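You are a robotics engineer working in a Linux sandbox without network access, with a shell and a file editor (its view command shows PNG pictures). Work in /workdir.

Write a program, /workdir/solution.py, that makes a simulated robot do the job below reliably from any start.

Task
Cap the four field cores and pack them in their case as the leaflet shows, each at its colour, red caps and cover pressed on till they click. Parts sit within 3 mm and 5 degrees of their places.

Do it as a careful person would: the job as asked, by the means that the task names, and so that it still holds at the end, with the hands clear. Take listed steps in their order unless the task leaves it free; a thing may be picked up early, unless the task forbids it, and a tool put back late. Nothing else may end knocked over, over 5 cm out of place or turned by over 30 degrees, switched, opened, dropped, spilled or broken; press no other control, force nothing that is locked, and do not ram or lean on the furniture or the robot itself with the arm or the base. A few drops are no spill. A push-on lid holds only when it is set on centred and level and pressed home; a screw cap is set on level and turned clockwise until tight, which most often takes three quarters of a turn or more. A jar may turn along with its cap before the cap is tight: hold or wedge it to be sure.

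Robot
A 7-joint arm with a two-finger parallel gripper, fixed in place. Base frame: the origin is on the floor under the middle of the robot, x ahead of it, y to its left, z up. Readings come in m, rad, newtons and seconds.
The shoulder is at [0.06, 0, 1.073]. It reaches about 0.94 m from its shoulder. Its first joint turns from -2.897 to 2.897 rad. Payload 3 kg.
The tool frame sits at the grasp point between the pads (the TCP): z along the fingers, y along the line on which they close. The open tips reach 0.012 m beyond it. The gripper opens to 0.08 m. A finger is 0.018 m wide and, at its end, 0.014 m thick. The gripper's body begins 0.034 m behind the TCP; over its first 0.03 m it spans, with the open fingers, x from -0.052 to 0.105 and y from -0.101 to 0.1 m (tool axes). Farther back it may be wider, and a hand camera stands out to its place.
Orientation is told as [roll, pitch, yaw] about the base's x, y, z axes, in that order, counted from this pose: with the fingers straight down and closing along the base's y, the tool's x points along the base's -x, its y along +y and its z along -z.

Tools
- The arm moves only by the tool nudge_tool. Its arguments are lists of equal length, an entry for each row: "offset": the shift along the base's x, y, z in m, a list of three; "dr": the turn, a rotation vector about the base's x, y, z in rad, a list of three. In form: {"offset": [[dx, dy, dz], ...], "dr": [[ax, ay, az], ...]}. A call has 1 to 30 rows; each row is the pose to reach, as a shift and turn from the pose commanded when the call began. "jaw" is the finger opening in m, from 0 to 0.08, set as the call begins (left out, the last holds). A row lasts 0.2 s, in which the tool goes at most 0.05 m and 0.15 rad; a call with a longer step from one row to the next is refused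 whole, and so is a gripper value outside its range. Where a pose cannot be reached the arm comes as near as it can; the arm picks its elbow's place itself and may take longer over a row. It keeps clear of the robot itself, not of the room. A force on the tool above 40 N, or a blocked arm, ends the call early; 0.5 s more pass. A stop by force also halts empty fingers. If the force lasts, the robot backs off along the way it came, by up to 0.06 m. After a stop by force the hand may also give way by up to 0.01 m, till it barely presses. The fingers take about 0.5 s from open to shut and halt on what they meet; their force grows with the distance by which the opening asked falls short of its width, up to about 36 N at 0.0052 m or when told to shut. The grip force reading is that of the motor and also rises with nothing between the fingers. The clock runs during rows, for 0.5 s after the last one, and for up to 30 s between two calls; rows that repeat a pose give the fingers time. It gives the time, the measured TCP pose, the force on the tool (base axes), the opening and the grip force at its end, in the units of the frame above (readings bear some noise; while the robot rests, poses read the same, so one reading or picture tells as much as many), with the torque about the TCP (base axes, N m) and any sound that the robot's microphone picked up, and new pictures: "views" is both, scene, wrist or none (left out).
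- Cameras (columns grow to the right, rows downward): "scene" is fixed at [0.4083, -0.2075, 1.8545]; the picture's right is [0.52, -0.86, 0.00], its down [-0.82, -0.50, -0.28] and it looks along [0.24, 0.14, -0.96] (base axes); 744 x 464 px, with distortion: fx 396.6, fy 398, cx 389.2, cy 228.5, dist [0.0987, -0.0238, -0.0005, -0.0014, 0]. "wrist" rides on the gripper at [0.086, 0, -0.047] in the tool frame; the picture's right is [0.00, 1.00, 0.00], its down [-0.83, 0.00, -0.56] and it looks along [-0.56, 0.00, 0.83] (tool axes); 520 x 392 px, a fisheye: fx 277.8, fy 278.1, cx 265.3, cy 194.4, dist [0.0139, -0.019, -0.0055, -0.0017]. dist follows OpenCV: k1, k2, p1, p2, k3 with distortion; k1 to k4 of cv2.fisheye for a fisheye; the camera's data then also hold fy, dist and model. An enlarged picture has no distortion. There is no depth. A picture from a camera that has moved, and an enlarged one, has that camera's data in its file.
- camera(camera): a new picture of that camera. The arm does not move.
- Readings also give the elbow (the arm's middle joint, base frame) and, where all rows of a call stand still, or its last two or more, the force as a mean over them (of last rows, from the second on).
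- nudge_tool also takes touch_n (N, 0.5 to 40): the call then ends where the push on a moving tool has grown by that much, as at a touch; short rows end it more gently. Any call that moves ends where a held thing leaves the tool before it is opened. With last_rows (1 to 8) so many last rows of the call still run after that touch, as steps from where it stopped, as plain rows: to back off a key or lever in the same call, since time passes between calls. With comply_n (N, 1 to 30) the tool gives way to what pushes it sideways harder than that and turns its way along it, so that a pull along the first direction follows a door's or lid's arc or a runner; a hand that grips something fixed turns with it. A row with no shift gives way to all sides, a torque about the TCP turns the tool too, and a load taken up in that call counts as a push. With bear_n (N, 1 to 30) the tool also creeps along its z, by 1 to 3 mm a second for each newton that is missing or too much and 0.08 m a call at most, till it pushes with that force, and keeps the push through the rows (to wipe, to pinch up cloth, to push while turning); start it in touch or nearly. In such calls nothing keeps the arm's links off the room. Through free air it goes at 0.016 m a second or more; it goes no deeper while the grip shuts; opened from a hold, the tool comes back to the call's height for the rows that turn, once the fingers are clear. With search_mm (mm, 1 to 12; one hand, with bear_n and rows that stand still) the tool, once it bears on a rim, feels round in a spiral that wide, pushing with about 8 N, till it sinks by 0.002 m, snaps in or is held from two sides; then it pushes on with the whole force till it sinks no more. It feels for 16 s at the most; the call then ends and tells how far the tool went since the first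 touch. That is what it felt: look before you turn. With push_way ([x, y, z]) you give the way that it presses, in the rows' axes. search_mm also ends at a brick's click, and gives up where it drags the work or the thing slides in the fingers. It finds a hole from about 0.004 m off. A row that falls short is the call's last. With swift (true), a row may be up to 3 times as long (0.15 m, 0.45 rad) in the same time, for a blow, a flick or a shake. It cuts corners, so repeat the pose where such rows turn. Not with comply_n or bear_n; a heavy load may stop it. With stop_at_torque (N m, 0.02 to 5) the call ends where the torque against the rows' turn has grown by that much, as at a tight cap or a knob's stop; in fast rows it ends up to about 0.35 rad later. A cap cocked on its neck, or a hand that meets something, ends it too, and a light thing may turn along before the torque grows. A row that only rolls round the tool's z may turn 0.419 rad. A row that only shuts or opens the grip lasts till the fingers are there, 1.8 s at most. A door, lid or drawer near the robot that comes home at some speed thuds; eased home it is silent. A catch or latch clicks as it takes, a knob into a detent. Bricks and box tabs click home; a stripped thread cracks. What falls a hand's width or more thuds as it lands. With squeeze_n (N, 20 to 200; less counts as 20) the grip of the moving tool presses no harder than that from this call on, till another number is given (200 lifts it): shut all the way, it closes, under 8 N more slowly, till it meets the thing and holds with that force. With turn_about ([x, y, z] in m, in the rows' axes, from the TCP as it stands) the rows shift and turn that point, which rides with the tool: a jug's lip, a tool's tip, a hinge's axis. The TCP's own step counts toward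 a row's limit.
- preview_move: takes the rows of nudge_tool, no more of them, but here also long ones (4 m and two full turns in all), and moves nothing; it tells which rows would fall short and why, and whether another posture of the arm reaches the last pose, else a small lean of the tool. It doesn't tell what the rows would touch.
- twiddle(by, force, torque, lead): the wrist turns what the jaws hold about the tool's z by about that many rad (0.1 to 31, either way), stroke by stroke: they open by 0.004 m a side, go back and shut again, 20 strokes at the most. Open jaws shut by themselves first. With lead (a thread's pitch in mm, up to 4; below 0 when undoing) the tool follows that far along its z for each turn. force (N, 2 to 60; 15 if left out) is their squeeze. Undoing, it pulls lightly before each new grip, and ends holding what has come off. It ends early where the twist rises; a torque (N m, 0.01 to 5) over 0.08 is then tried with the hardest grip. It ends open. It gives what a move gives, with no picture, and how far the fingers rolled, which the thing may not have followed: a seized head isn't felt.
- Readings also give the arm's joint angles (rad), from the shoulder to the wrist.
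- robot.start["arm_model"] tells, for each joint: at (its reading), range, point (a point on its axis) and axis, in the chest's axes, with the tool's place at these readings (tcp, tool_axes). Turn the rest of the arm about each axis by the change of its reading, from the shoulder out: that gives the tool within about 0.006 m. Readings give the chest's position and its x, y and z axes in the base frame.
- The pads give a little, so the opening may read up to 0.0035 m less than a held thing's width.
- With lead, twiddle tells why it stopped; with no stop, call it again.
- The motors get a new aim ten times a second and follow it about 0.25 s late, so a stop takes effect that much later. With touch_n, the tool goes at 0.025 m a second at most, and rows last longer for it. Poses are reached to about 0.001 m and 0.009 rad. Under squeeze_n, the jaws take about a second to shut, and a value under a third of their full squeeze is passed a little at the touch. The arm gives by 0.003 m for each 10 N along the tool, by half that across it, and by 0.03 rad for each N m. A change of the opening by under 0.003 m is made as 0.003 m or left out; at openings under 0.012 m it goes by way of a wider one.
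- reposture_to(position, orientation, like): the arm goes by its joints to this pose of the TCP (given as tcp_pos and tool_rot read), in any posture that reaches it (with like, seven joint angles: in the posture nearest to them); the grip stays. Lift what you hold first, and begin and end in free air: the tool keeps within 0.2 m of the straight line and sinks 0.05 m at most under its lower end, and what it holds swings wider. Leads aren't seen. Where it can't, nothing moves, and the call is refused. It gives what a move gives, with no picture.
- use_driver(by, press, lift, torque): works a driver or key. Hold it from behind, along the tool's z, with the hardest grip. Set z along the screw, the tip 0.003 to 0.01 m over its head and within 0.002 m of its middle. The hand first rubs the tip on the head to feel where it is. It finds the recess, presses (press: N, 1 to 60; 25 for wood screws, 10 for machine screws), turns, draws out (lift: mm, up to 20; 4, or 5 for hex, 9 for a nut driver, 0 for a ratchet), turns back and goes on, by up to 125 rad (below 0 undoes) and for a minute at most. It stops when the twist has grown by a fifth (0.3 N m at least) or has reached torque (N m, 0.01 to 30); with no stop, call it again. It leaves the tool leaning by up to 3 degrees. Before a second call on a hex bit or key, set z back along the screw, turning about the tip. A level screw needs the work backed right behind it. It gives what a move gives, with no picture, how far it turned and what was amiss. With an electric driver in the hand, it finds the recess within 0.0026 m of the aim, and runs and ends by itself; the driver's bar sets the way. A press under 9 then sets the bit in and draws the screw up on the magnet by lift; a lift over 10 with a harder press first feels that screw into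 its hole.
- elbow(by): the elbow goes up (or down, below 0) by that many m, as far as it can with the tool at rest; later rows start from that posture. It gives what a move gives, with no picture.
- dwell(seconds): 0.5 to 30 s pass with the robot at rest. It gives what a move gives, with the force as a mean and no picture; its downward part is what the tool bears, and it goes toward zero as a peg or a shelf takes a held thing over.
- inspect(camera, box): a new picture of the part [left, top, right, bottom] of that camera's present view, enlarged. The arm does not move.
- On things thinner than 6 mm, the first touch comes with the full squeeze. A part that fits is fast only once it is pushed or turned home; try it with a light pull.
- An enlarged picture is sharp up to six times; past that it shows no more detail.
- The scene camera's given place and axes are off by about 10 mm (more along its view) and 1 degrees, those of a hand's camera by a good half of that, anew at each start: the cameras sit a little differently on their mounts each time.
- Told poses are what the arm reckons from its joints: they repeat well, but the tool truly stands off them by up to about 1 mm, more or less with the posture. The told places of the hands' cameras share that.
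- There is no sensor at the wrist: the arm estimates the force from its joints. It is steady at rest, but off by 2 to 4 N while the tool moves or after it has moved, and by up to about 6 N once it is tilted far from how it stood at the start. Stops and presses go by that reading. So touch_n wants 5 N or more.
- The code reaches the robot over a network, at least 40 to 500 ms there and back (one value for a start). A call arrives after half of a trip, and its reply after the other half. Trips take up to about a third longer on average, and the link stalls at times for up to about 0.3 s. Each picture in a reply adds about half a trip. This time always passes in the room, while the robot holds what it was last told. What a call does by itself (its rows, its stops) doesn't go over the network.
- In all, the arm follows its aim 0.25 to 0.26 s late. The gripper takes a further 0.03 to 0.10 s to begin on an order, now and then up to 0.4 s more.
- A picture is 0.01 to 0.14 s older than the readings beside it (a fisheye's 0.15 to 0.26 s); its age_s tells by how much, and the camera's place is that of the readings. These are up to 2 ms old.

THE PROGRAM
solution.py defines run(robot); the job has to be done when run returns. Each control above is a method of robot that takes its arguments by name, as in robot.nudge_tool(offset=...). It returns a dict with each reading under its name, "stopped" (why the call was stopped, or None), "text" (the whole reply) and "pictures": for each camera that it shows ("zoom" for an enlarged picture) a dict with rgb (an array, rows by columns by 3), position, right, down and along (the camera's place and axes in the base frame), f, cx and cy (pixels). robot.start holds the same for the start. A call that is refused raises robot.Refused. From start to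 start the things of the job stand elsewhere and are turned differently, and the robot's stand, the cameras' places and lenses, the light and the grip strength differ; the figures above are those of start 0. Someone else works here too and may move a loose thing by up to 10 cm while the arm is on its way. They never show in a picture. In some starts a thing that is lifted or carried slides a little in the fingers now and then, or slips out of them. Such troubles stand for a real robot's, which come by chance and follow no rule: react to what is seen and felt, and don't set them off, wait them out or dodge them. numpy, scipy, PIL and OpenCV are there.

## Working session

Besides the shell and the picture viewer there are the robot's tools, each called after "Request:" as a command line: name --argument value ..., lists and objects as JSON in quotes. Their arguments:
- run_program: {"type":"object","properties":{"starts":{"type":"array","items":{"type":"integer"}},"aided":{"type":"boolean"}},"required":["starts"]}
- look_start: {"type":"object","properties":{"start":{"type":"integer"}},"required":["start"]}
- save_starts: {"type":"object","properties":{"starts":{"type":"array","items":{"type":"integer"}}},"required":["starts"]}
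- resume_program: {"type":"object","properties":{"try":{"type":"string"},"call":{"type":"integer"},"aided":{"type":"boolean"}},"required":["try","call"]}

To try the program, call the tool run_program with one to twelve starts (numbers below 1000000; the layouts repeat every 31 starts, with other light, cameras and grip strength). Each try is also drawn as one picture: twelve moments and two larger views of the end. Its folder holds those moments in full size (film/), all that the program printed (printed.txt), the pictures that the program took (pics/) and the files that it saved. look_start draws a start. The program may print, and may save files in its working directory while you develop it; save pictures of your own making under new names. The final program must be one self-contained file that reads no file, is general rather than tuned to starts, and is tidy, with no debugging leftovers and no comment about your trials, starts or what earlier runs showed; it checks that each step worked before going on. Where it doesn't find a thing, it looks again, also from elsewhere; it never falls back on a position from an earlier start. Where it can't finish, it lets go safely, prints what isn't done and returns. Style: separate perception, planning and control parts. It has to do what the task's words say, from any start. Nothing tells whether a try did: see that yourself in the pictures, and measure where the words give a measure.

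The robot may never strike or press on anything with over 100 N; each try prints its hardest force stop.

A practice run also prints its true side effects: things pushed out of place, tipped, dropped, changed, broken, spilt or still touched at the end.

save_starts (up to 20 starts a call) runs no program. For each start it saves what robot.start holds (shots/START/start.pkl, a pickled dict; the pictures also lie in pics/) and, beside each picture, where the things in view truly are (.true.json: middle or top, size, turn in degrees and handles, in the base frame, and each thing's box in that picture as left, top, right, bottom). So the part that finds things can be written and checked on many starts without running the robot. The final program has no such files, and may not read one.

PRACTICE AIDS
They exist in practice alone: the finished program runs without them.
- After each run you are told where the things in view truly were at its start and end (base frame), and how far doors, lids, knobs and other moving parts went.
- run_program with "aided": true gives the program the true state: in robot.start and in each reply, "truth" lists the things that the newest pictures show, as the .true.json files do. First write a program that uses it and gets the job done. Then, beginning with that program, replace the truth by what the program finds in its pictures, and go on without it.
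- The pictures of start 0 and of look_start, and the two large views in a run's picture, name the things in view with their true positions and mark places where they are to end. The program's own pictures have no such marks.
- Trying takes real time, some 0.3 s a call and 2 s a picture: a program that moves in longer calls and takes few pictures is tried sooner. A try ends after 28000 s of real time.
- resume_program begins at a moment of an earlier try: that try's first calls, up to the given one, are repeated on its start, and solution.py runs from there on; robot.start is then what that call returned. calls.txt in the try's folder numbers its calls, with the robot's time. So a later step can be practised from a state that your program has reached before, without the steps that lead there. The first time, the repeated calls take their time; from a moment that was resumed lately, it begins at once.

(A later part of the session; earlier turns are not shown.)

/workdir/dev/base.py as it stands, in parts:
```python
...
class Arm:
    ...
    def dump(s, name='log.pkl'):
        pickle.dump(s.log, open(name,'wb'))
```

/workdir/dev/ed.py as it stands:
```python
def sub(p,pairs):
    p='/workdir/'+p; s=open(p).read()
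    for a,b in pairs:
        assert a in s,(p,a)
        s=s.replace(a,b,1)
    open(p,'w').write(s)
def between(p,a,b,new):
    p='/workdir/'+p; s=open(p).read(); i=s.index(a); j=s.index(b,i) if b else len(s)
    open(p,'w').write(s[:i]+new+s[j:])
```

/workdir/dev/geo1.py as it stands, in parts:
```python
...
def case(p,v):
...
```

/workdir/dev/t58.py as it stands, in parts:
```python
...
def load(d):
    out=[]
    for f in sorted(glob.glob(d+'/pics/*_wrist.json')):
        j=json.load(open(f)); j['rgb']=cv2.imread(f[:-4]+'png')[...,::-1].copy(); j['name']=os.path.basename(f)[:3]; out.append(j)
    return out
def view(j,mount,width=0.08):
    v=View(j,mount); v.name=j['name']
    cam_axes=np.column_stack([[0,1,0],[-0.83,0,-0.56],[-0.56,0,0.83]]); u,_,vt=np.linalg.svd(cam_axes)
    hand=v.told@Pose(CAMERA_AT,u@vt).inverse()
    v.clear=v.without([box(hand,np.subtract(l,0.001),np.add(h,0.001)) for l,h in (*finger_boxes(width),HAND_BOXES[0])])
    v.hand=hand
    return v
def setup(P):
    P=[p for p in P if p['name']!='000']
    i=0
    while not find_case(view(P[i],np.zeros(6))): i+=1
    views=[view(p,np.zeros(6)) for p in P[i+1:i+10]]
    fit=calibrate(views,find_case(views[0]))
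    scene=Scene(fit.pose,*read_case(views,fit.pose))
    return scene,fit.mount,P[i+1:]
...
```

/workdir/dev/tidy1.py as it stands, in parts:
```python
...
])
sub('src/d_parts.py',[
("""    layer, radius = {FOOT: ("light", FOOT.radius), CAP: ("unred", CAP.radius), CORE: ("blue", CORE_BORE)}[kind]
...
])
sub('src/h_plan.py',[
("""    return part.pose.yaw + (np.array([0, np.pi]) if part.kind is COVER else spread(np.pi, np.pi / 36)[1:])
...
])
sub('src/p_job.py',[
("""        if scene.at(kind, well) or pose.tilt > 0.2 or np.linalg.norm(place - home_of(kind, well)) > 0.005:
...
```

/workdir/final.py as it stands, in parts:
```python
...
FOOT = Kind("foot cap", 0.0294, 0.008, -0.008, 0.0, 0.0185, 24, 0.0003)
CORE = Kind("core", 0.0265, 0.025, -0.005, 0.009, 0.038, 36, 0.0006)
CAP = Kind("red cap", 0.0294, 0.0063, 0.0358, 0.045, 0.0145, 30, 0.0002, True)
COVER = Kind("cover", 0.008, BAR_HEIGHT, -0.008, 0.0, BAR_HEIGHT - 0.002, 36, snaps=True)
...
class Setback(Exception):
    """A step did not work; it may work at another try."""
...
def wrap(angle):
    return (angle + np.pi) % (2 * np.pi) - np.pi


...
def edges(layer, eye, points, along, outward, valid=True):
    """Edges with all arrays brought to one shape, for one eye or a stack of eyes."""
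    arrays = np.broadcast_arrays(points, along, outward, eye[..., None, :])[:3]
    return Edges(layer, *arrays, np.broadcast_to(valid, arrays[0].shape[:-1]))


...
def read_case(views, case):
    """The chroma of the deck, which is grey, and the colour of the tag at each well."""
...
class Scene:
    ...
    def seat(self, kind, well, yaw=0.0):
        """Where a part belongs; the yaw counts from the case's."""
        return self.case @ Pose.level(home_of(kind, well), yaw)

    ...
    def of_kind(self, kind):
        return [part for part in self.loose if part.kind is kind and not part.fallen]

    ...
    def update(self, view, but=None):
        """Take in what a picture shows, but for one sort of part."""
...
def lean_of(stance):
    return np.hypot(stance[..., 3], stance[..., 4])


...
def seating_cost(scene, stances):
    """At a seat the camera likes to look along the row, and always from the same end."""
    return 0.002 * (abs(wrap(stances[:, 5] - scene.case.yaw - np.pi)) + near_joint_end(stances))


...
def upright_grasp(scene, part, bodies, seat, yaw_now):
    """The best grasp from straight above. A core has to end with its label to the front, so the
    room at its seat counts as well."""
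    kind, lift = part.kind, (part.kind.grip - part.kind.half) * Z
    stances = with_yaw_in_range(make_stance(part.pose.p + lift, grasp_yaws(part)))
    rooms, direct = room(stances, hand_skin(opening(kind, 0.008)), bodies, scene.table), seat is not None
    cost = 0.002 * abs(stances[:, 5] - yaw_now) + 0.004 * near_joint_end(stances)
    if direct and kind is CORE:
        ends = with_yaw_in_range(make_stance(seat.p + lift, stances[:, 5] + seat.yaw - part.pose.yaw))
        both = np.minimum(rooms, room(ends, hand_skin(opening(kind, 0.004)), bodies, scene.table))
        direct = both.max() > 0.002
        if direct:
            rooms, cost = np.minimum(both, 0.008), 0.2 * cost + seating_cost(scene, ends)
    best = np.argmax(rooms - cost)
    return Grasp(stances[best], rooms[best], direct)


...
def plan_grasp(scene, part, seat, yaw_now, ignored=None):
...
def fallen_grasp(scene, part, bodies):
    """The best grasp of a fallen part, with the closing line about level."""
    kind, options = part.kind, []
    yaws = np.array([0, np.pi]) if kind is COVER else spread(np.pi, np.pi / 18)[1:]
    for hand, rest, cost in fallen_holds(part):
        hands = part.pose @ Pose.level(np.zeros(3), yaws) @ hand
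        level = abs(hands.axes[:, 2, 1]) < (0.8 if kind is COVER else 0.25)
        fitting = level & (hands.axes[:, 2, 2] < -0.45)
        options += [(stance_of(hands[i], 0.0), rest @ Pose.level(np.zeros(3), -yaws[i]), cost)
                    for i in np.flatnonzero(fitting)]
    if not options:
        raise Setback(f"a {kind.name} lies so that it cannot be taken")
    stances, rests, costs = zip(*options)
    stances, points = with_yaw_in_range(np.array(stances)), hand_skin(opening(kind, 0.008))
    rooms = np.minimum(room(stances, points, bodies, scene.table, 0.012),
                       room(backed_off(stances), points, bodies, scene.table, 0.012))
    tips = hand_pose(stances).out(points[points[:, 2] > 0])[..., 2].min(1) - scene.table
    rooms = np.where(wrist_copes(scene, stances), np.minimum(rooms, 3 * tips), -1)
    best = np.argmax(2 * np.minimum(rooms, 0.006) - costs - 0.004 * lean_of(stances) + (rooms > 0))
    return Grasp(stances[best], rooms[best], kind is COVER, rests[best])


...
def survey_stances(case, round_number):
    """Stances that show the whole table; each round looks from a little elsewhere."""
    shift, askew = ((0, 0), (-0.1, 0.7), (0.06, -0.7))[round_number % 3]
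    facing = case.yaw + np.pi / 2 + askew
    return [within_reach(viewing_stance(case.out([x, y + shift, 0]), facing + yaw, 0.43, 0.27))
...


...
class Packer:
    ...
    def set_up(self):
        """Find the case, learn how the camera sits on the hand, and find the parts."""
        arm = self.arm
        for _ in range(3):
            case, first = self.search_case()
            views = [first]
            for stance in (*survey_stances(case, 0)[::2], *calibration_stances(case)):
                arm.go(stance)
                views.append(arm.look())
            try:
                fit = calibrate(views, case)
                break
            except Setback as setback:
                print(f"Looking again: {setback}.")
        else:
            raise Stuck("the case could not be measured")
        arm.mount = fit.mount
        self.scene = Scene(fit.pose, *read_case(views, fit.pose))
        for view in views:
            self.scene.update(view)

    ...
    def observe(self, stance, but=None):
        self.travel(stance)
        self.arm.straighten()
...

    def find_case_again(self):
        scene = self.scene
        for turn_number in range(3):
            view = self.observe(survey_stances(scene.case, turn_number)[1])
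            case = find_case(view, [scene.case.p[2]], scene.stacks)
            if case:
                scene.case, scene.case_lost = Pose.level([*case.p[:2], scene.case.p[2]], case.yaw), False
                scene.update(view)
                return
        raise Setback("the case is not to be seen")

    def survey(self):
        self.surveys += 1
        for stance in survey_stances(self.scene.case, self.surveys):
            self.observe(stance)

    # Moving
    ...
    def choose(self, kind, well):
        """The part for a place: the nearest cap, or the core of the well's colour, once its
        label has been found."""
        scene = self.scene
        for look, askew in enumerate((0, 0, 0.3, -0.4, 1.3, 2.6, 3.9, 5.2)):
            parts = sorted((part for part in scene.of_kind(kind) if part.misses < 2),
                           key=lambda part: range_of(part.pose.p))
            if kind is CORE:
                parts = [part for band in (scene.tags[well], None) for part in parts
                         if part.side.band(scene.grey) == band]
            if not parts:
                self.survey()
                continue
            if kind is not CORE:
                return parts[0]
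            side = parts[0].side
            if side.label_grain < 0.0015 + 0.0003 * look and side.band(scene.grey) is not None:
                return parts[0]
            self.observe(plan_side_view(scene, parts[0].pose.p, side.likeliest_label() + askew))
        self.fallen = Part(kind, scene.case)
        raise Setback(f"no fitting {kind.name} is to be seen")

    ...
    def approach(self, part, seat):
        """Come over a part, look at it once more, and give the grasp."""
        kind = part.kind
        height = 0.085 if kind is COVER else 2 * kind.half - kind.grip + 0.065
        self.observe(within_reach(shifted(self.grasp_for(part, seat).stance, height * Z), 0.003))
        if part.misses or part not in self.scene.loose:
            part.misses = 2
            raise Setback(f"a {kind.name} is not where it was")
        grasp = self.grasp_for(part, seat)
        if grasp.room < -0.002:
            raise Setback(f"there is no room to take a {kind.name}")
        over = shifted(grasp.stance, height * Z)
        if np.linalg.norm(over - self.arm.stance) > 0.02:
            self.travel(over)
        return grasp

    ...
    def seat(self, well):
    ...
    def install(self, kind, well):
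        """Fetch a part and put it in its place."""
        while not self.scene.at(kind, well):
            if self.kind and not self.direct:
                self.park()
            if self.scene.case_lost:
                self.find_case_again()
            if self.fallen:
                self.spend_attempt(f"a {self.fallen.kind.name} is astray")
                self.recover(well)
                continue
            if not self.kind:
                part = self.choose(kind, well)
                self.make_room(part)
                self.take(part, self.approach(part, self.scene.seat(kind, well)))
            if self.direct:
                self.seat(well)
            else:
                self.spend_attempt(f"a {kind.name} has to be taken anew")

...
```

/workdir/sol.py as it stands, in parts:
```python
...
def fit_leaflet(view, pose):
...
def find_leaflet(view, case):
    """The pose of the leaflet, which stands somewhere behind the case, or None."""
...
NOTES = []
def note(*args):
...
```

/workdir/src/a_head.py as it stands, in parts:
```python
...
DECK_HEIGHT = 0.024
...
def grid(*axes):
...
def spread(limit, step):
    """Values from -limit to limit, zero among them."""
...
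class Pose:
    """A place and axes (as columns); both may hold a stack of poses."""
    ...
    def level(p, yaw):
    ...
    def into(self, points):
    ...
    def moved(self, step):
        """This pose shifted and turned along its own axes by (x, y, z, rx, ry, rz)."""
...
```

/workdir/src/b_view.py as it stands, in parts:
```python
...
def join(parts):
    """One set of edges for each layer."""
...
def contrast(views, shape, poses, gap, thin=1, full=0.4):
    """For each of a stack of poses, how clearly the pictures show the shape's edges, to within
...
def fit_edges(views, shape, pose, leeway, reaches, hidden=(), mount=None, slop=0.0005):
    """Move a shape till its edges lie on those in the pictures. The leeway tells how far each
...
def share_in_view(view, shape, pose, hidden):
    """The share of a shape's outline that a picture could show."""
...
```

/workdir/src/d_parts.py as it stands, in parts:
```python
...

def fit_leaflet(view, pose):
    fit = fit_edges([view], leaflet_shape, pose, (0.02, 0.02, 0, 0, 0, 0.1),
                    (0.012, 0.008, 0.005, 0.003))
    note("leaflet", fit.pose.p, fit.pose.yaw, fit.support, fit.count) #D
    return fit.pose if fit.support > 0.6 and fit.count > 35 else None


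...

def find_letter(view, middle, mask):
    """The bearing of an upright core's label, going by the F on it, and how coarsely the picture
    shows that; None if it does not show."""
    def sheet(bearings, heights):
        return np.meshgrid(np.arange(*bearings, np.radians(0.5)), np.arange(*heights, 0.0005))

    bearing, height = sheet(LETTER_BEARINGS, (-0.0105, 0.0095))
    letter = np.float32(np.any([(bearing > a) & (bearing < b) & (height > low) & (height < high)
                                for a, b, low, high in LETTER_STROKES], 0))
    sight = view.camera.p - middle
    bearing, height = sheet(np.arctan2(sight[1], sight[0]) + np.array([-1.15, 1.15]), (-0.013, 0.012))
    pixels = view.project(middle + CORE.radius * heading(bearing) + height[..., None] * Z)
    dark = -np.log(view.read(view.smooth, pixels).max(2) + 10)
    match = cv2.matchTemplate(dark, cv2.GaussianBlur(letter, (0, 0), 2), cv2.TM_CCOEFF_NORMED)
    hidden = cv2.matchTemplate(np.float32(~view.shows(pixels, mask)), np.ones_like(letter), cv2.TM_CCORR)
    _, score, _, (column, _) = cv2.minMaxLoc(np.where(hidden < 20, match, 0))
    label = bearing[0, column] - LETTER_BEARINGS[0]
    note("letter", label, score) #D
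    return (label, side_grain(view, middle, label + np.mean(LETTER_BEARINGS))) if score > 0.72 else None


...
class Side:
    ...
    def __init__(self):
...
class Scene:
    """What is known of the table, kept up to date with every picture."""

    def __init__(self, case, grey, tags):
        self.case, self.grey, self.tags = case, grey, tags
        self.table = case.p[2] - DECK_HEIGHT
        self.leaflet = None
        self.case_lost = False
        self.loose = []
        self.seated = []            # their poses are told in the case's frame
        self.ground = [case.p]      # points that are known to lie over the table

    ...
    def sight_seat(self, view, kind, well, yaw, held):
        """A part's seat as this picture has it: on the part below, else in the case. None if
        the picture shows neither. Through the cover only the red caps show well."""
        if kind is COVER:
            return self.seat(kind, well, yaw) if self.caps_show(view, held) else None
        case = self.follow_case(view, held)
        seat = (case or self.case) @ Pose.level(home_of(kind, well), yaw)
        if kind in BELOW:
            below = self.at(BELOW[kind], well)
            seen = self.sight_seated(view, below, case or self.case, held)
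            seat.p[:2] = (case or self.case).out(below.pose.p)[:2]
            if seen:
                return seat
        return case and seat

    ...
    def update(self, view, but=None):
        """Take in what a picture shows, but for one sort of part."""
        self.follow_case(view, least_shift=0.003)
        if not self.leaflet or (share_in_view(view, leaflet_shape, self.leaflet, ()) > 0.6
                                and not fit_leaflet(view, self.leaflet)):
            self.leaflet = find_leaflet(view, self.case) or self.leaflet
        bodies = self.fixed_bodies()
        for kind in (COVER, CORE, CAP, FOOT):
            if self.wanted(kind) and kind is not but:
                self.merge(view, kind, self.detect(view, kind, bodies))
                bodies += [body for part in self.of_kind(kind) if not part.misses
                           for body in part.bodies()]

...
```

```bash
cd /workdir/dev && cat > t59.py <<'EOF'
from t58 import *
import pickle
from multiprocessing import Pool
T={100:(0.723,0.712,-45),101:(0.743,0.533,-36),102:(0.78,0.581,-43),103:(0.697,0.666,-55),104:(0.798,0.596,-53),105:(0.673,0.728,-50),106:(0.708,0.645,-41),107:(0.756,0.608,-58),108:(0.662,0.662,-48),109:(0.751,0.647,-45),110:(0.684,0.63,-55),111:(0.675,0.611,-52),112:(0.869,0.038,-84),113:(0.782,0.578,-42),114:(0.692,0.59,-50),115:(0.846,0.501,-38),116:(0.819,0.692,-47),117:(0.644,0.665,-45),118:(0.679,0.539,-47),119:(0.894,0.587,-37),120:(0.807,0.634,-45),121:(0.634,0.632,-45),122:(0.774,0.55,-49),123:(0.74,0.746,-40),124:(1.008,0.004,-89),125:(0.703,0.51,-45)}
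def truth(d):
    x,y,a=T[int(d.split('start')[1])]
    return Pose.level([x,y,0.74],np.radians(a))@Pose(np.array([0,-0.0675,0]))
def prep(d):
    f='/tmp/prep_'+os.path.basename(d)+'.pkl'
    if not os.path.exists(f):
        scene,mount,P=setup(load(d)); pickle.dump((scene,mount,P[0]['name']),open(f,'wb'))
    scene,mount,n=pickle.load(open(f,'rb'))
    return scene,mount,[p for p in load(d) if p['name']>=n]
def one(d):
    scene,mount,P=prep(d); t=truth(d); s=os.path.basename(d)[4:]+' rel %s:'%np.round(scene.case.into(t.p)[:2],2)
    for p in P[:9]:
        v=view(p,mount); sol.NOTES.clear(); r=find_leaflet(v,scene.case)
        if r:
            n=sol.NOTES[-1].split(); e=t.into(r.p); s+=' [%s %d,%d %.2f/%s]'%(p['name'],e[0]*1e3,e[1]*1e3,float(n[-2]),n[-1])
    return s
D=sorted(glob.glob('../runs/03[678]_start1*'))
if __name__=='__main__':
    with Pool(4) as p: print('\n'.join(p.map(one,D)))
EOF
nproc; time OMP_NUM_THREADS=1 OPENBLAS_NUM_THREADS=1 python t59.py
```

```text
2
start100 rel [-0.06  0.29]: [006 1,-24 0.98/41] [008 0,-23 0.85/41]
start101 rel [0.09 0.28]: [006 2,-26 0.91/57] [008 3,-25 0.97/39] [012 -1,-23 0.84/51] [014 -141,-125 0.66/41] [017 -140,-94 0.82/38] [019 -198,-103 0.74/43] [024 2,-25 0.88/41]
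start102 rel [0.02 0.29]: [006 0,-26 0.93/42] [016 -26,-115 0.62/37] [023 2,-26 1.00/36]
start103 rel [-0.01  0.29]: [024 0,-23 0.98/44]
start104 rel [-0.04  0.27]: [006 0,-27 0.86/51] [008 0,-25 0.87/52] [011 -4,-21 0.63/38] [018 -20,-131 0.61/38] [023 0,-26 1.00/40]
start105 rel [-0.07  0.27]: [006 0,-26 0.87/69] [009 0,-23 0.85/59] [024 0,-25 1.00/36]
start106 rel [-0.02  0.28]: [012 -25,-151 0.78/36] [024 0,-25 1.00/36]
start107 rel [0.02 0.29]: [006 2,-25 0.83/54] [009 6,-22 1.00/36] [012 0,-25 0.91/53] [022 -4,-22 0.84/37] [024 1,-25 0.82/62]
start108 rel [0.03 0.26]: [006 3,-26 0.86/43] [009 54,-137 0.60/48] [012 0,-24 0.84/45] [017 45,-90 0.65/37]
start109 rel [0.   0.27]: [006 -1,-25 0.83/46] [009 3,-17 0.71/38] [012 -1,-18 0.79/38] [017 7,-79 0.68/38] [024 0,-24 0.95/38]
start110 rel [0.01 0.26]: [006 -1,-26 0.90/48] [012 -3,-26 0.89/44] [024 -1,-25 0.91/46]
start111 rel [0.07 0.29]: [006 0,-25 0.84/51] [008 76,-23 0.79/38] [012 0,-24 0.86/56] [024 0,-25 0.85/46]
start112 rel [-0.    0.25]: [006 -1,-27 0.90/41]
start113 rel [0.08 0.29]: [006 0,-26 0.93/40] [011 -3,-24 0.83/41] [016 -62,-129 0.66/41] [018 -96,-147 0.68/37] [023 -1,-25 1.00/38]
start114 rel [-0.    0.28]: [024 -1,-25 1.00/40]
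start115 rel [0.08 0.28]: [006 0,-25 0.93/54] [008 72,-19 0.69/42] [012 -2,-23 0.86/42] [024 -1,-25 0.97/40]
start116 rel [0.02 0.3 ]: [017 16,-135 0.66/38] [024 3,-25 0.98/41]
start117 rel [-0.09  0.25]: [006 1,-25 0.87/67] [008 110,92 0.64/39]
start118 rel [-0.03  0.29]: [009 6,-23 0.86/36]
start119 rel [0.11 0.27]: [007 0,-24 1.00/43] [013 -2,-20 0.88/40] [018 -157,-85 0.64/39] [025 0,-25 0.76/46]
start120 rel [0.05 0.3 ]: [007 -3,-25 0.85/60] [009 102,-24 0.68/40] [012 -8,-23 0.85/40] [024 -6,-24 0.98/41]
start116 rel [0.02 0.3 ]: [009 6,-24 1.00/36] [017 16,-136 0.62/37] [024 3,-25 0.98/41]
start121 rel [-0.12  0.27]: [006 0,-26 0.85/67] [008 95,102 0.86/37]
start122 rel [-0.02  0.26]: [006 2,-25 0.88/43] [017 20,-91 0.67/36] [024 1,-24 1.00/38]
start123 rel [-0.07  0.28]: [006 3,-25 0.90/42] [009 2,-23 0.92/49]
start124 rel [-0.02  0.28]: [006 2,-24 0.85/40] [009 3,-23 0.95/38] [024 0,-24 0.90/41]
start125 rel [0.07 0.23]: [006 0,-24 0.84/56] [008 28,-117 0.66/47] [012 2,-27 0.67/49] [014 1,-101 0.71/38] [024 66,98 0.67/39]
real	1m36.311s
user	2m57.617s
sys	0m7.471s
```

```bash
cd /workdir/dev && cat > t60.py <<'EOF'
from t59 import *
import time
def joint(views,case):
    poses = case.moved(grid(spread(0.24, 0.012), 0.26 + spread(0.156, 0.012), [-DECK_HEIGHT],[0], [0], spread(0.45, 0.05)))
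    sc=contrast(views, leaflet_shape, poses, 0.008, thin=2)
    k=sc.argmax()
    far=np.linalg.norm(poses.p-poses.p[k],axis=1)>0.05
    k2=np.flatnonzero(far)[sc[far].argmax()]
    f=lambda k: fit_edges(views, leaflet_shape, poses[k], (0.02, 0.02, 0, 0, 0, 0.1),(0.012, 0.008, 0.005, 0.003))
    return f(k),sc[k],f(k2),sc[k2]
def one(d):
    scene,mount,P=prep(d); t=truth(d)@Pose(np.array([0,-0.025,0])); s=os.path.basename(d)[4:]
    V=[view(p,mount) for p in P[:9]]
    for views in (V,V[:3]):
        t0=time.process_time(); a,sa,b,sb=joint(views,scene.case); e=t.into(a.pose.p); e2=t.into(b.pose.p)
        s+=' | %d,%d sc%.2f %.2f/%d (2nd %d,%d sc%.2f %.2f/%d) %.1fs'%(e[0]*1e3,e[1]*1e3,sa,a.support,a.count,e2[0]*1e3,e2[1]*1e3,sb,b.support,b.count,time.process_time()-t0)
    c=[]
    for p in P:
        v=view(p,mount)
        if share_in_view(v,leaflet_shape,t,())>0.6: c.append(bool(fit_leaflet(v,t)))
    return s+' checks %d/%d'%(sum(c),len(c))
if __name__=='__main__':
    with Pool(2) as p: print('\n'.join(p.map(one,D)))
EOF
time OMP_NUM_THREADS=1 OPENBLAS_NUM_THREADS=1 python t60.py
```

```text
start100 | 0,1 sc0.55 0.73/176 (2nd 61,1 sc0.39 0.50/161) 1.9s | 1,0 sc0.73 0.90/104 (2nd 61,0 sc0.50 0.68/90) 0.6s checks 1/1
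start101 | 2,0 sc0.54 0.66/267 (2nd 76,0 sc0.36 0.45/257) 1.8s | 2,0 sc0.68 0.75/147 (2nd 76,0 sc0.42 0.49/146) 0.6s checks 2/2
start102 | 0,0 sc0.49 0.65/194 (2nd 74,0 sc0.44 0.50/217) 1.8s | 0,0 sc0.58 0.85/111 (2nd 72,0 sc0.51 0.62/121) 0.6s checks 1/1
start103 | 0,0 sc0.51 0.66/196 (2nd 70,0 sc0.42 0.45/234) 1.8s | 1,0 sc0.55 0.86/102 (2nd -153,0 sc0.48 0.69/96) 0.6s checks 1/1
start104 | 0,-1 sc0.61 0.58/274 (2nd -65,-2 sc0.41 0.41/263) 1.8s | 0,-1 sc0.61 0.81/143 (2nd -57,-2 sc0.39 0.59/144) 0.6s checks 3/3
start105 | 0,0 sc0.68 0.68/293 (2nd -152,0 sc0.36 0.37/297) 1.8s | 0,0 sc0.72 0.87/163 (2nd 9,116 sc0.44 0.31/98) 0.6s checks 2/2
start106 | 0,0 sc0.43 0.63/164 (2nd 100,0 sc0.36 0.54/165) 1.9s | 4,-1 sc0.51 0.93/84 (2nd 100,-1 sc0.41 0.68/88) 0.6s checks 0/0
start107 | 1,0 sc0.69 0.56/310 (2nd -150,0 sc0.45 0.42/283) 1.8s | 1,0 sc0.71 0.69/143 (2nd -56,0 sc0.45 0.51/135) 0.6s checks 3/3
start108 | -77,0 sc0.40 0.46/226 (2nd 97,0 sc0.37 0.39/275) 1.8s | 0,0 sc0.53 0.83/117 (2nd -76,0 sc0.46 0.66/120) 0.6s checks 2/2
start109 | 0,0 sc0.37 0.55/254 (2nd 59,0 sc0.31 0.43/259) 1.8s | 0,6 sc0.48 0.61/122 (2nd 68,5 sc0.32 0.35/147) 0.6s checks 3/4
start110 | -1,-1 sc0.57 0.58/269 (2nd -81,-1 sc0.41 0.41/265) 1.8s | -1,-1 sc0.62 0.76/127 (2nd -76,-1 sc0.38 0.46/145) 0.6s checks 3/3
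start111 | 0,0 sc0.57 0.69/242 (2nd 72,0 sc0.42 0.45/254) 1.8s | 0,0 sc0.60 0.85/134 (2nd -50,0 sc0.49 0.68/114) 0.6s checks 3/3
start112 | 0,-1 sc0.41 0.59/216 (2nd -154,65 sc0.31 0.27/192) 1.8s | 1,-2 sc0.53 0.78/108 (2nd 100,-3 sc0.36 0.48/124) 0.6s checks 1/1
start113 | -1,-1 sc0.49 0.67/217 (2nd -152,-1 sc0.44 0.39/279) 1.8s | 0,0 sc0.56 0.88/112 (2nd 73,0 sc0.43 0.54/138) 0.6s checks 1/1
start114 | -1,0 sc0.51 0.70/176 (2nd -153,0 sc0.43 0.45/210) 1.8s | 1,0 sc0.54 0.95/93 (2nd 58,0 sc0.44 0.72/102) 0.6s checks 0/0
start115 | -1,0 sc0.57 0.56/242 (2nd 98,0 sc0.42 0.33/239) 1.8s | 0,0 sc0.70 0.57/129 (2nd 99,0 sc0.42 0.34/138) 0.6s checks 2/2
start116 | -4,0 sc0.52 0.73/179 (2nd 59,0 sc0.41 0.55/183) 1.8s | -3,0 sc0.60 0.86/95 (2nd 99,1 sc0.47 0.65/94) 0.6s checks 0/0
start117 | 1,0 sc0.45 0.60/286 (2nd 97,0 sc0.32 0.40/254) 1.8s | 1,0 sc0.56 0.85/156 (2nd 83,105 sc0.53 0.44/96) 0.6s checks 2/2
start118 | 1,0 sc0.45 0.69/171 (2nd -57,0 sc0.33 0.48/189) 1.7s | 3,1 sc0.50 0.91/94 (2nd -151,0 sc0.43 0.57/110) 0.6s checks 0/0
start119 | 0,0 sc0.45 0.62/240 (2nd 102,0 sc0.30 0.38/199) 1.8s | 0,0 sc0.60 0.77/120 (2nd -151,0 sc0.38 0.42/142) 0.6s checks 3/3
start120 | -3,0 sc0.56 0.63/230 (2nd 98,0 sc0.37 0.41/238) 1.8s | -3,0 sc0.65 0.80/133 (2nd -78,1 sc0.42 0.58/116) 0.6s checks 3/3
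start116 | -3,0 sc0.53 0.71/178 (2nd 61,0 sc0.41 0.58/181) 1.8s | -4,0 sc0.62 0.85/93 (2nd 99,1 sc0.47 0.66/89) 0.6s checks 1/1
start121 | 0,-1 sc0.75 0.66/289 (2nd 72,-1 sc0.46 0.45/267) 1.8s | 0,0 sc0.82 0.88/154 (2nd 77,107 sc0.50 0.46/98) 0.6s checks 2/2
start122 | -46,0 sc0.42 0.44/254 (2nd -108,0 sc0.38 0.35/269) 1.8s | 2,0 sc0.51 0.84/111 (2nd 62,0 sc0.39 0.63/121) 0.6s checks 2/2
start123 | 1,0 sc0.57 0.64/201 (2nd -107,-1 sc0.37 0.39/229) 1.8s | 2,0 sc0.77 0.81/112 (2nd -108,0 sc0.42 0.45/123) 0.6s checks 1/1
start124 | 1,0 sc0.56 0.62/202 (2nd -151,-1 sc0.46 0.43/246) 1.7s | 3,0 sc0.67 0.91/103 (2nd -160,0 sc0.46 0.57/143) 0.6s checks 0/0
start125 | 0,1 sc0.32 0.51/253 (2nd -152,67 sc0.24 0.24/202) 1.8s | 1,0 sc0.53 0.66/139 (2nd -57,0 sc0.34 0.42/119) 0.6s checks 4/4
real	0m46.502s
user	1m20.381s
sys	0m2.877s
```

```bash
cd /workdir/dev && ./n.sh 038_start116 170 | grep -nE '^(grasp cover|pickup cover|fallen cover|best seat a cover|SETBACK)' | tail -12; cat > tidy2.py <<'EOF'
from ed import *
between('src/d_parts.py','def fit_leaflet(view, pose):','def find_letter(','''def fit_leaflet(views, pose):
    fit = fit_edges(views, leaflet_shape, pose, (0.02, 0.02, 0, 0, 0, 0.1), (0.012, 0.008, 0.005, 0.003))
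    note("leaflet", fit.pose.p, fit.pose.yaw, fit.support, fit.count) #D
    return fit.pose if fit.support > 0.5 and fit.count > 20 * len(views) else None


def find_leaflet(views, case):
    """The pose of the leaflet, which stands somewhere behind the case, or None. It takes pictures
    from several sides to tell its lower edge from other straight edges."""
    poses = case.moved(grid(spread(0.24, 0.012), 0.26 + spread(0.156, 0.012), [-DECK_HEIGHT],
                            [0], [0], spread(0.45, 0.05)))
    return fit_leaflet(views, poses[contrast(views, leaflet_shape, poses, 0.008, thin=2).argmax()])


''')
sub('src/d_parts.py',[
("""    def __init__(self, case, grey, tags):
        self.case, self.grey, self.tags = case, grey, tags
        self.table = case.p[2] - DECK_HEIGHT
        self.leaflet = None
        self.case_lost = False
""","""    def __init__(self, case, leaflet, grey, tags):
        self.case, self.leaflet, self.grey, self.tags = case, leaflet, grey, tags
        self.table = case.p[2] - DECK_HEIGHT
        self.case_lost = False
        self.stale = not leaflet    # whether the table has to be looked over anew
"""),
("""        if not self.leaflet or (share_in_view(view, leaflet_shape, self.leaflet, ()) > 0.6
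                                and not fit_leaflet(view, self.leaflet)):
            self.leaflet = find_leaflet(view, self.case) or self.leaflet
""","""        if self.leaflet and share_in_view(view, leaflet_shape, self.leaflet, ()) > 0.6:
            self.stale |= not fit_leaflet([view], self.leaflet)
"""),
])
sub('src/h_plan.py',[
("""    if direct and kind is CORE:
        ends =""","""    if kind is COVER:
        cost = seating_cost(scene, stances)
    if direct and kind is CORE:
        ends ="""),
("""    best = np.argmax(2 * np.minimum(rooms, 0.006) - costs - 0.004 * lean_of(stances) + (rooms > 0))
""","""    costs = costs + 0.004 * lean_of(stances) + (kind is COVER) * seating_cost(scene, stances)
    best = np.argmax(2 * np.minimum(rooms, 0.006) - costs + (rooms > 0))
"""),
])
sub('src/p_job.py',[
("""        self.scene = Scene(fit.pose, *read_case(views, fit.pose))
""","""        self.scene = Scene(fit.pose, find_leaflet(views[:3], fit.pose), *read_case(views, fit.pose))
"""),
("""    def survey(self):
        self.surveys += 1
        for stance in survey_stances(self.scene.case, self.surveys):
            self.observe(stance)
""","""    def survey(self, round_number):
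        return [self.observe(stance) for stance in survey_stances(self.scene.case, round_number)]

    def refresh(self):
        \"\"\"Look the table over anew, from up to three sides till the leaflet has been found.\"\"\"
        scene = self.scene
        for round_number in range(3):
            leaflet = find_leaflet(self.survey(round_number), scene.case)
            scene.leaflet, scene.stale = leaflet or scene.leaflet, False
            if leaflet:
                return
"""),
("""            if not parts:
                self.survey()
""","""            if not parts:
                self.surveys += 1
                self.survey(self.surveys)
"""),
("""        if grasp.room < -0.002:
            raise Setback(f"there is no room to take a {kind.name}")
""","""        if grasp.room < -0.002:
            self.scene.stale = True
            raise Setback(f"there is no room to take a {kind.name}")
"""),
("""            if not self.kind:
                part = self.choose(kind, well)
""","""            if not self.kind:
                if self.scene.stale:
                    self.refresh()
                part = self.choose(kind, well)
"""),
("""        for turn_number in range(3):
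            view = self.observe(survey_stances(scene.case, turn_number)[1])
""","""        for round_number in range(3):
            view = self.observe(survey_stances(scene.case, round_number)[1])
"""),
])
EOF
python tidy2.py && cd .. && ./build.sh && python dev/lint.py; awk 'length>105' final.py; grep -n "Scene(\|survey()" dev/tail*.py
```

```text
699:SETBACK a red cap has to be taken anew
773:grasp cover [0.636 0.5459 0.8246 -0. -0. 2.3084] 0.02 False
774:grasp cover [0.636 0.5459 0.8246 -0. -0. 2.3084] 0.02 True
780:grasp cover [0.6363 0.5466 0.8246 -0. -0. 2.3045] 0.02 True
787:best seat a cover [0.5484 0.4486 0.8405 -0.0007 -0.0035 2.3511] 0.008
791:SETBACK a cover slipped out of the fingers
792:SETBACK a cover is astray
816:fallen cover [0.64 0.5471 0.8268] [-0.0013 -0.0018 1.] 0.894 302 [0.89 0.89 0.42 0.41 0.46 0.44]
817:grasp cover [0.64 0.5471 0.8246 0. 0. -0.8401] 0.02 False
818:grasp cover [0.64 0.5471 0.8246 0. 0. -0.8401] 0.02 True
824:grasp cover [0.6392 0.5476 0.8246 0. 0. -0.8408] 0.02 True
831:best seat a cover [0.5485 0.4485 0.8407 -0.0014 -0.0014 2.3515] 0.008
unused def run
dev/tail_resume.py:19:    sc = self.scene = Scene(case, *read_case(views, case))
```

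```bash
cd /workdir/dev && sed -i 's/Scene(case, \*read_case(views, case))/Scene(case, find_leaflet(views[:3], case), *read_case(views, case))/' tail_resume.py && sed -i 's/Scene(fit.pose,\*read_case/Scene(fit.pose,find_leaflet(views[:3],fit.pose),*read_case/' t58.py && cat > t61.py <<'EOF'
from t59 import *
def one(d):
    old,mount,P=prep(d); t=truth(d)@Pose(np.array([0,-0.025,0]))
    V=[view(p,mount) for p in P[:9]]
    scene=Scene(old.case,find_leaflet(V[:3],old.case),old.grey,old.tags)
    for v in V: scene.update(v)
    e=t.into(scene.leaflet.p)*1e3
    g=plan_grasp(scene,scene.of_kind(COVER)[0],scene.seat(COVER,None),-0.8) if scene.of_kind(COVER) else None
    return '%s err %d,%d stale %s parts %s cover %s'%(os.path.basename(d)[9:],e[0],e[1],scene.stale,[len(scene.of_kind(k)) for k in (FOOT,CORE,CAP,COVER)],g and (round(float(g.room),3),round(float(wrap(g.stance[5]-scene.case.yaw-np.pi)),2)))
if __name__=='__main__':
    with Pool(2) as p: print('\n'.join(p.map(one,D)))
EOF
time OMP_NUM_THREADS=1 OPENBLAS_NUM_THREADS=1 python t61.py; cd ..; cp final.py solution.py
```

```text
100 err 1,0 stale False parts [4, 4, 4, 1] cover (0.02, 0.01)
101 err 2,0 stale False parts [4, 4, 4, 1] cover (0.02, -0.04)
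102 err 0,0 stale False parts [4, 4, 4, 1] cover (0.02, -0.02)
103 err 1,0 stale False parts [4, 4, 4, 1] cover (0.02, -0.05)
104 err 0,-1 stale False parts [4, 4, 4, 1] cover (0.02, 0.01)
105 err 0,0 stale False parts [4, 4, 4, 1] cover (0.02, -0.06)
106 err 4,-1 stale False parts [4, 4, 4, 1] cover (0.02, -0.05)
107 err 1,0 stale False parts [4, 4, 4, 1] cover (0.02, 0.07)
108 err 0,0 stale False parts [4, 4, 4, 1] cover (0.02, -0.01)
109 err 0,6 stale False parts [4, 4, 4, 1] cover (0.02, -0.03)
110 err -1,-1 stale False parts [4, 4, 4, 1] cover (0.02, 0.01)
111 err 0,0 stale False parts [4, 4, 4, 1] cover (0.02, -0.02)
112 err 1,-2 stale False parts [4, 4, 4, 1] cover (0.02, 0.0)
113 err 0,0 stale False parts [4, 4, 4, 1] cover (0.02, 0.0)
114 err 1,0 stale False parts [4, 4, 4, 1] cover (0.02, 0.06)
115 err 0,0 stale False parts [4, 4, 4, 1] cover (0.02, -0.03)
116 err -3,0 stale False parts [4, 4, 4, 1] cover (0.02, -0.05)
117 err 1,0 stale False parts [4, 4, 4, 1] cover (0.02, -0.05)
118 err 3,1 stale False parts [4, 4, 4, 1] cover (0.02, -0.05)
119 err 0,0 stale False parts [4, 4, 4, 1] cover (0.02, 3.1)
120 err -3,0 stale False parts [4, 4, 4, 1] cover (0.02, -0.06)
116 err -4,0 stale False parts [4, 4, 4, 1] cover (0.02, -0.05)
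121 err 0,0 stale False parts [4, 4, 4, 1] cover (0.02, -0.03)
122 err 2,0 stale False parts [4, 4, 4, 1] cover (0.02, -0.04)
123 err 2,0 stale False parts [4, 4, 4, 1] cover (0.02, -0.11)
124 err 3,0 stale False parts [4, 4, 4, 1] cover (0.02, -0.02)
125 err 1,0 stale False parts [4, 4, 4, 1] cover (0.02, 0.03)
real	1m54.456s
user	3m25.278s
sys	0m1.663s
```

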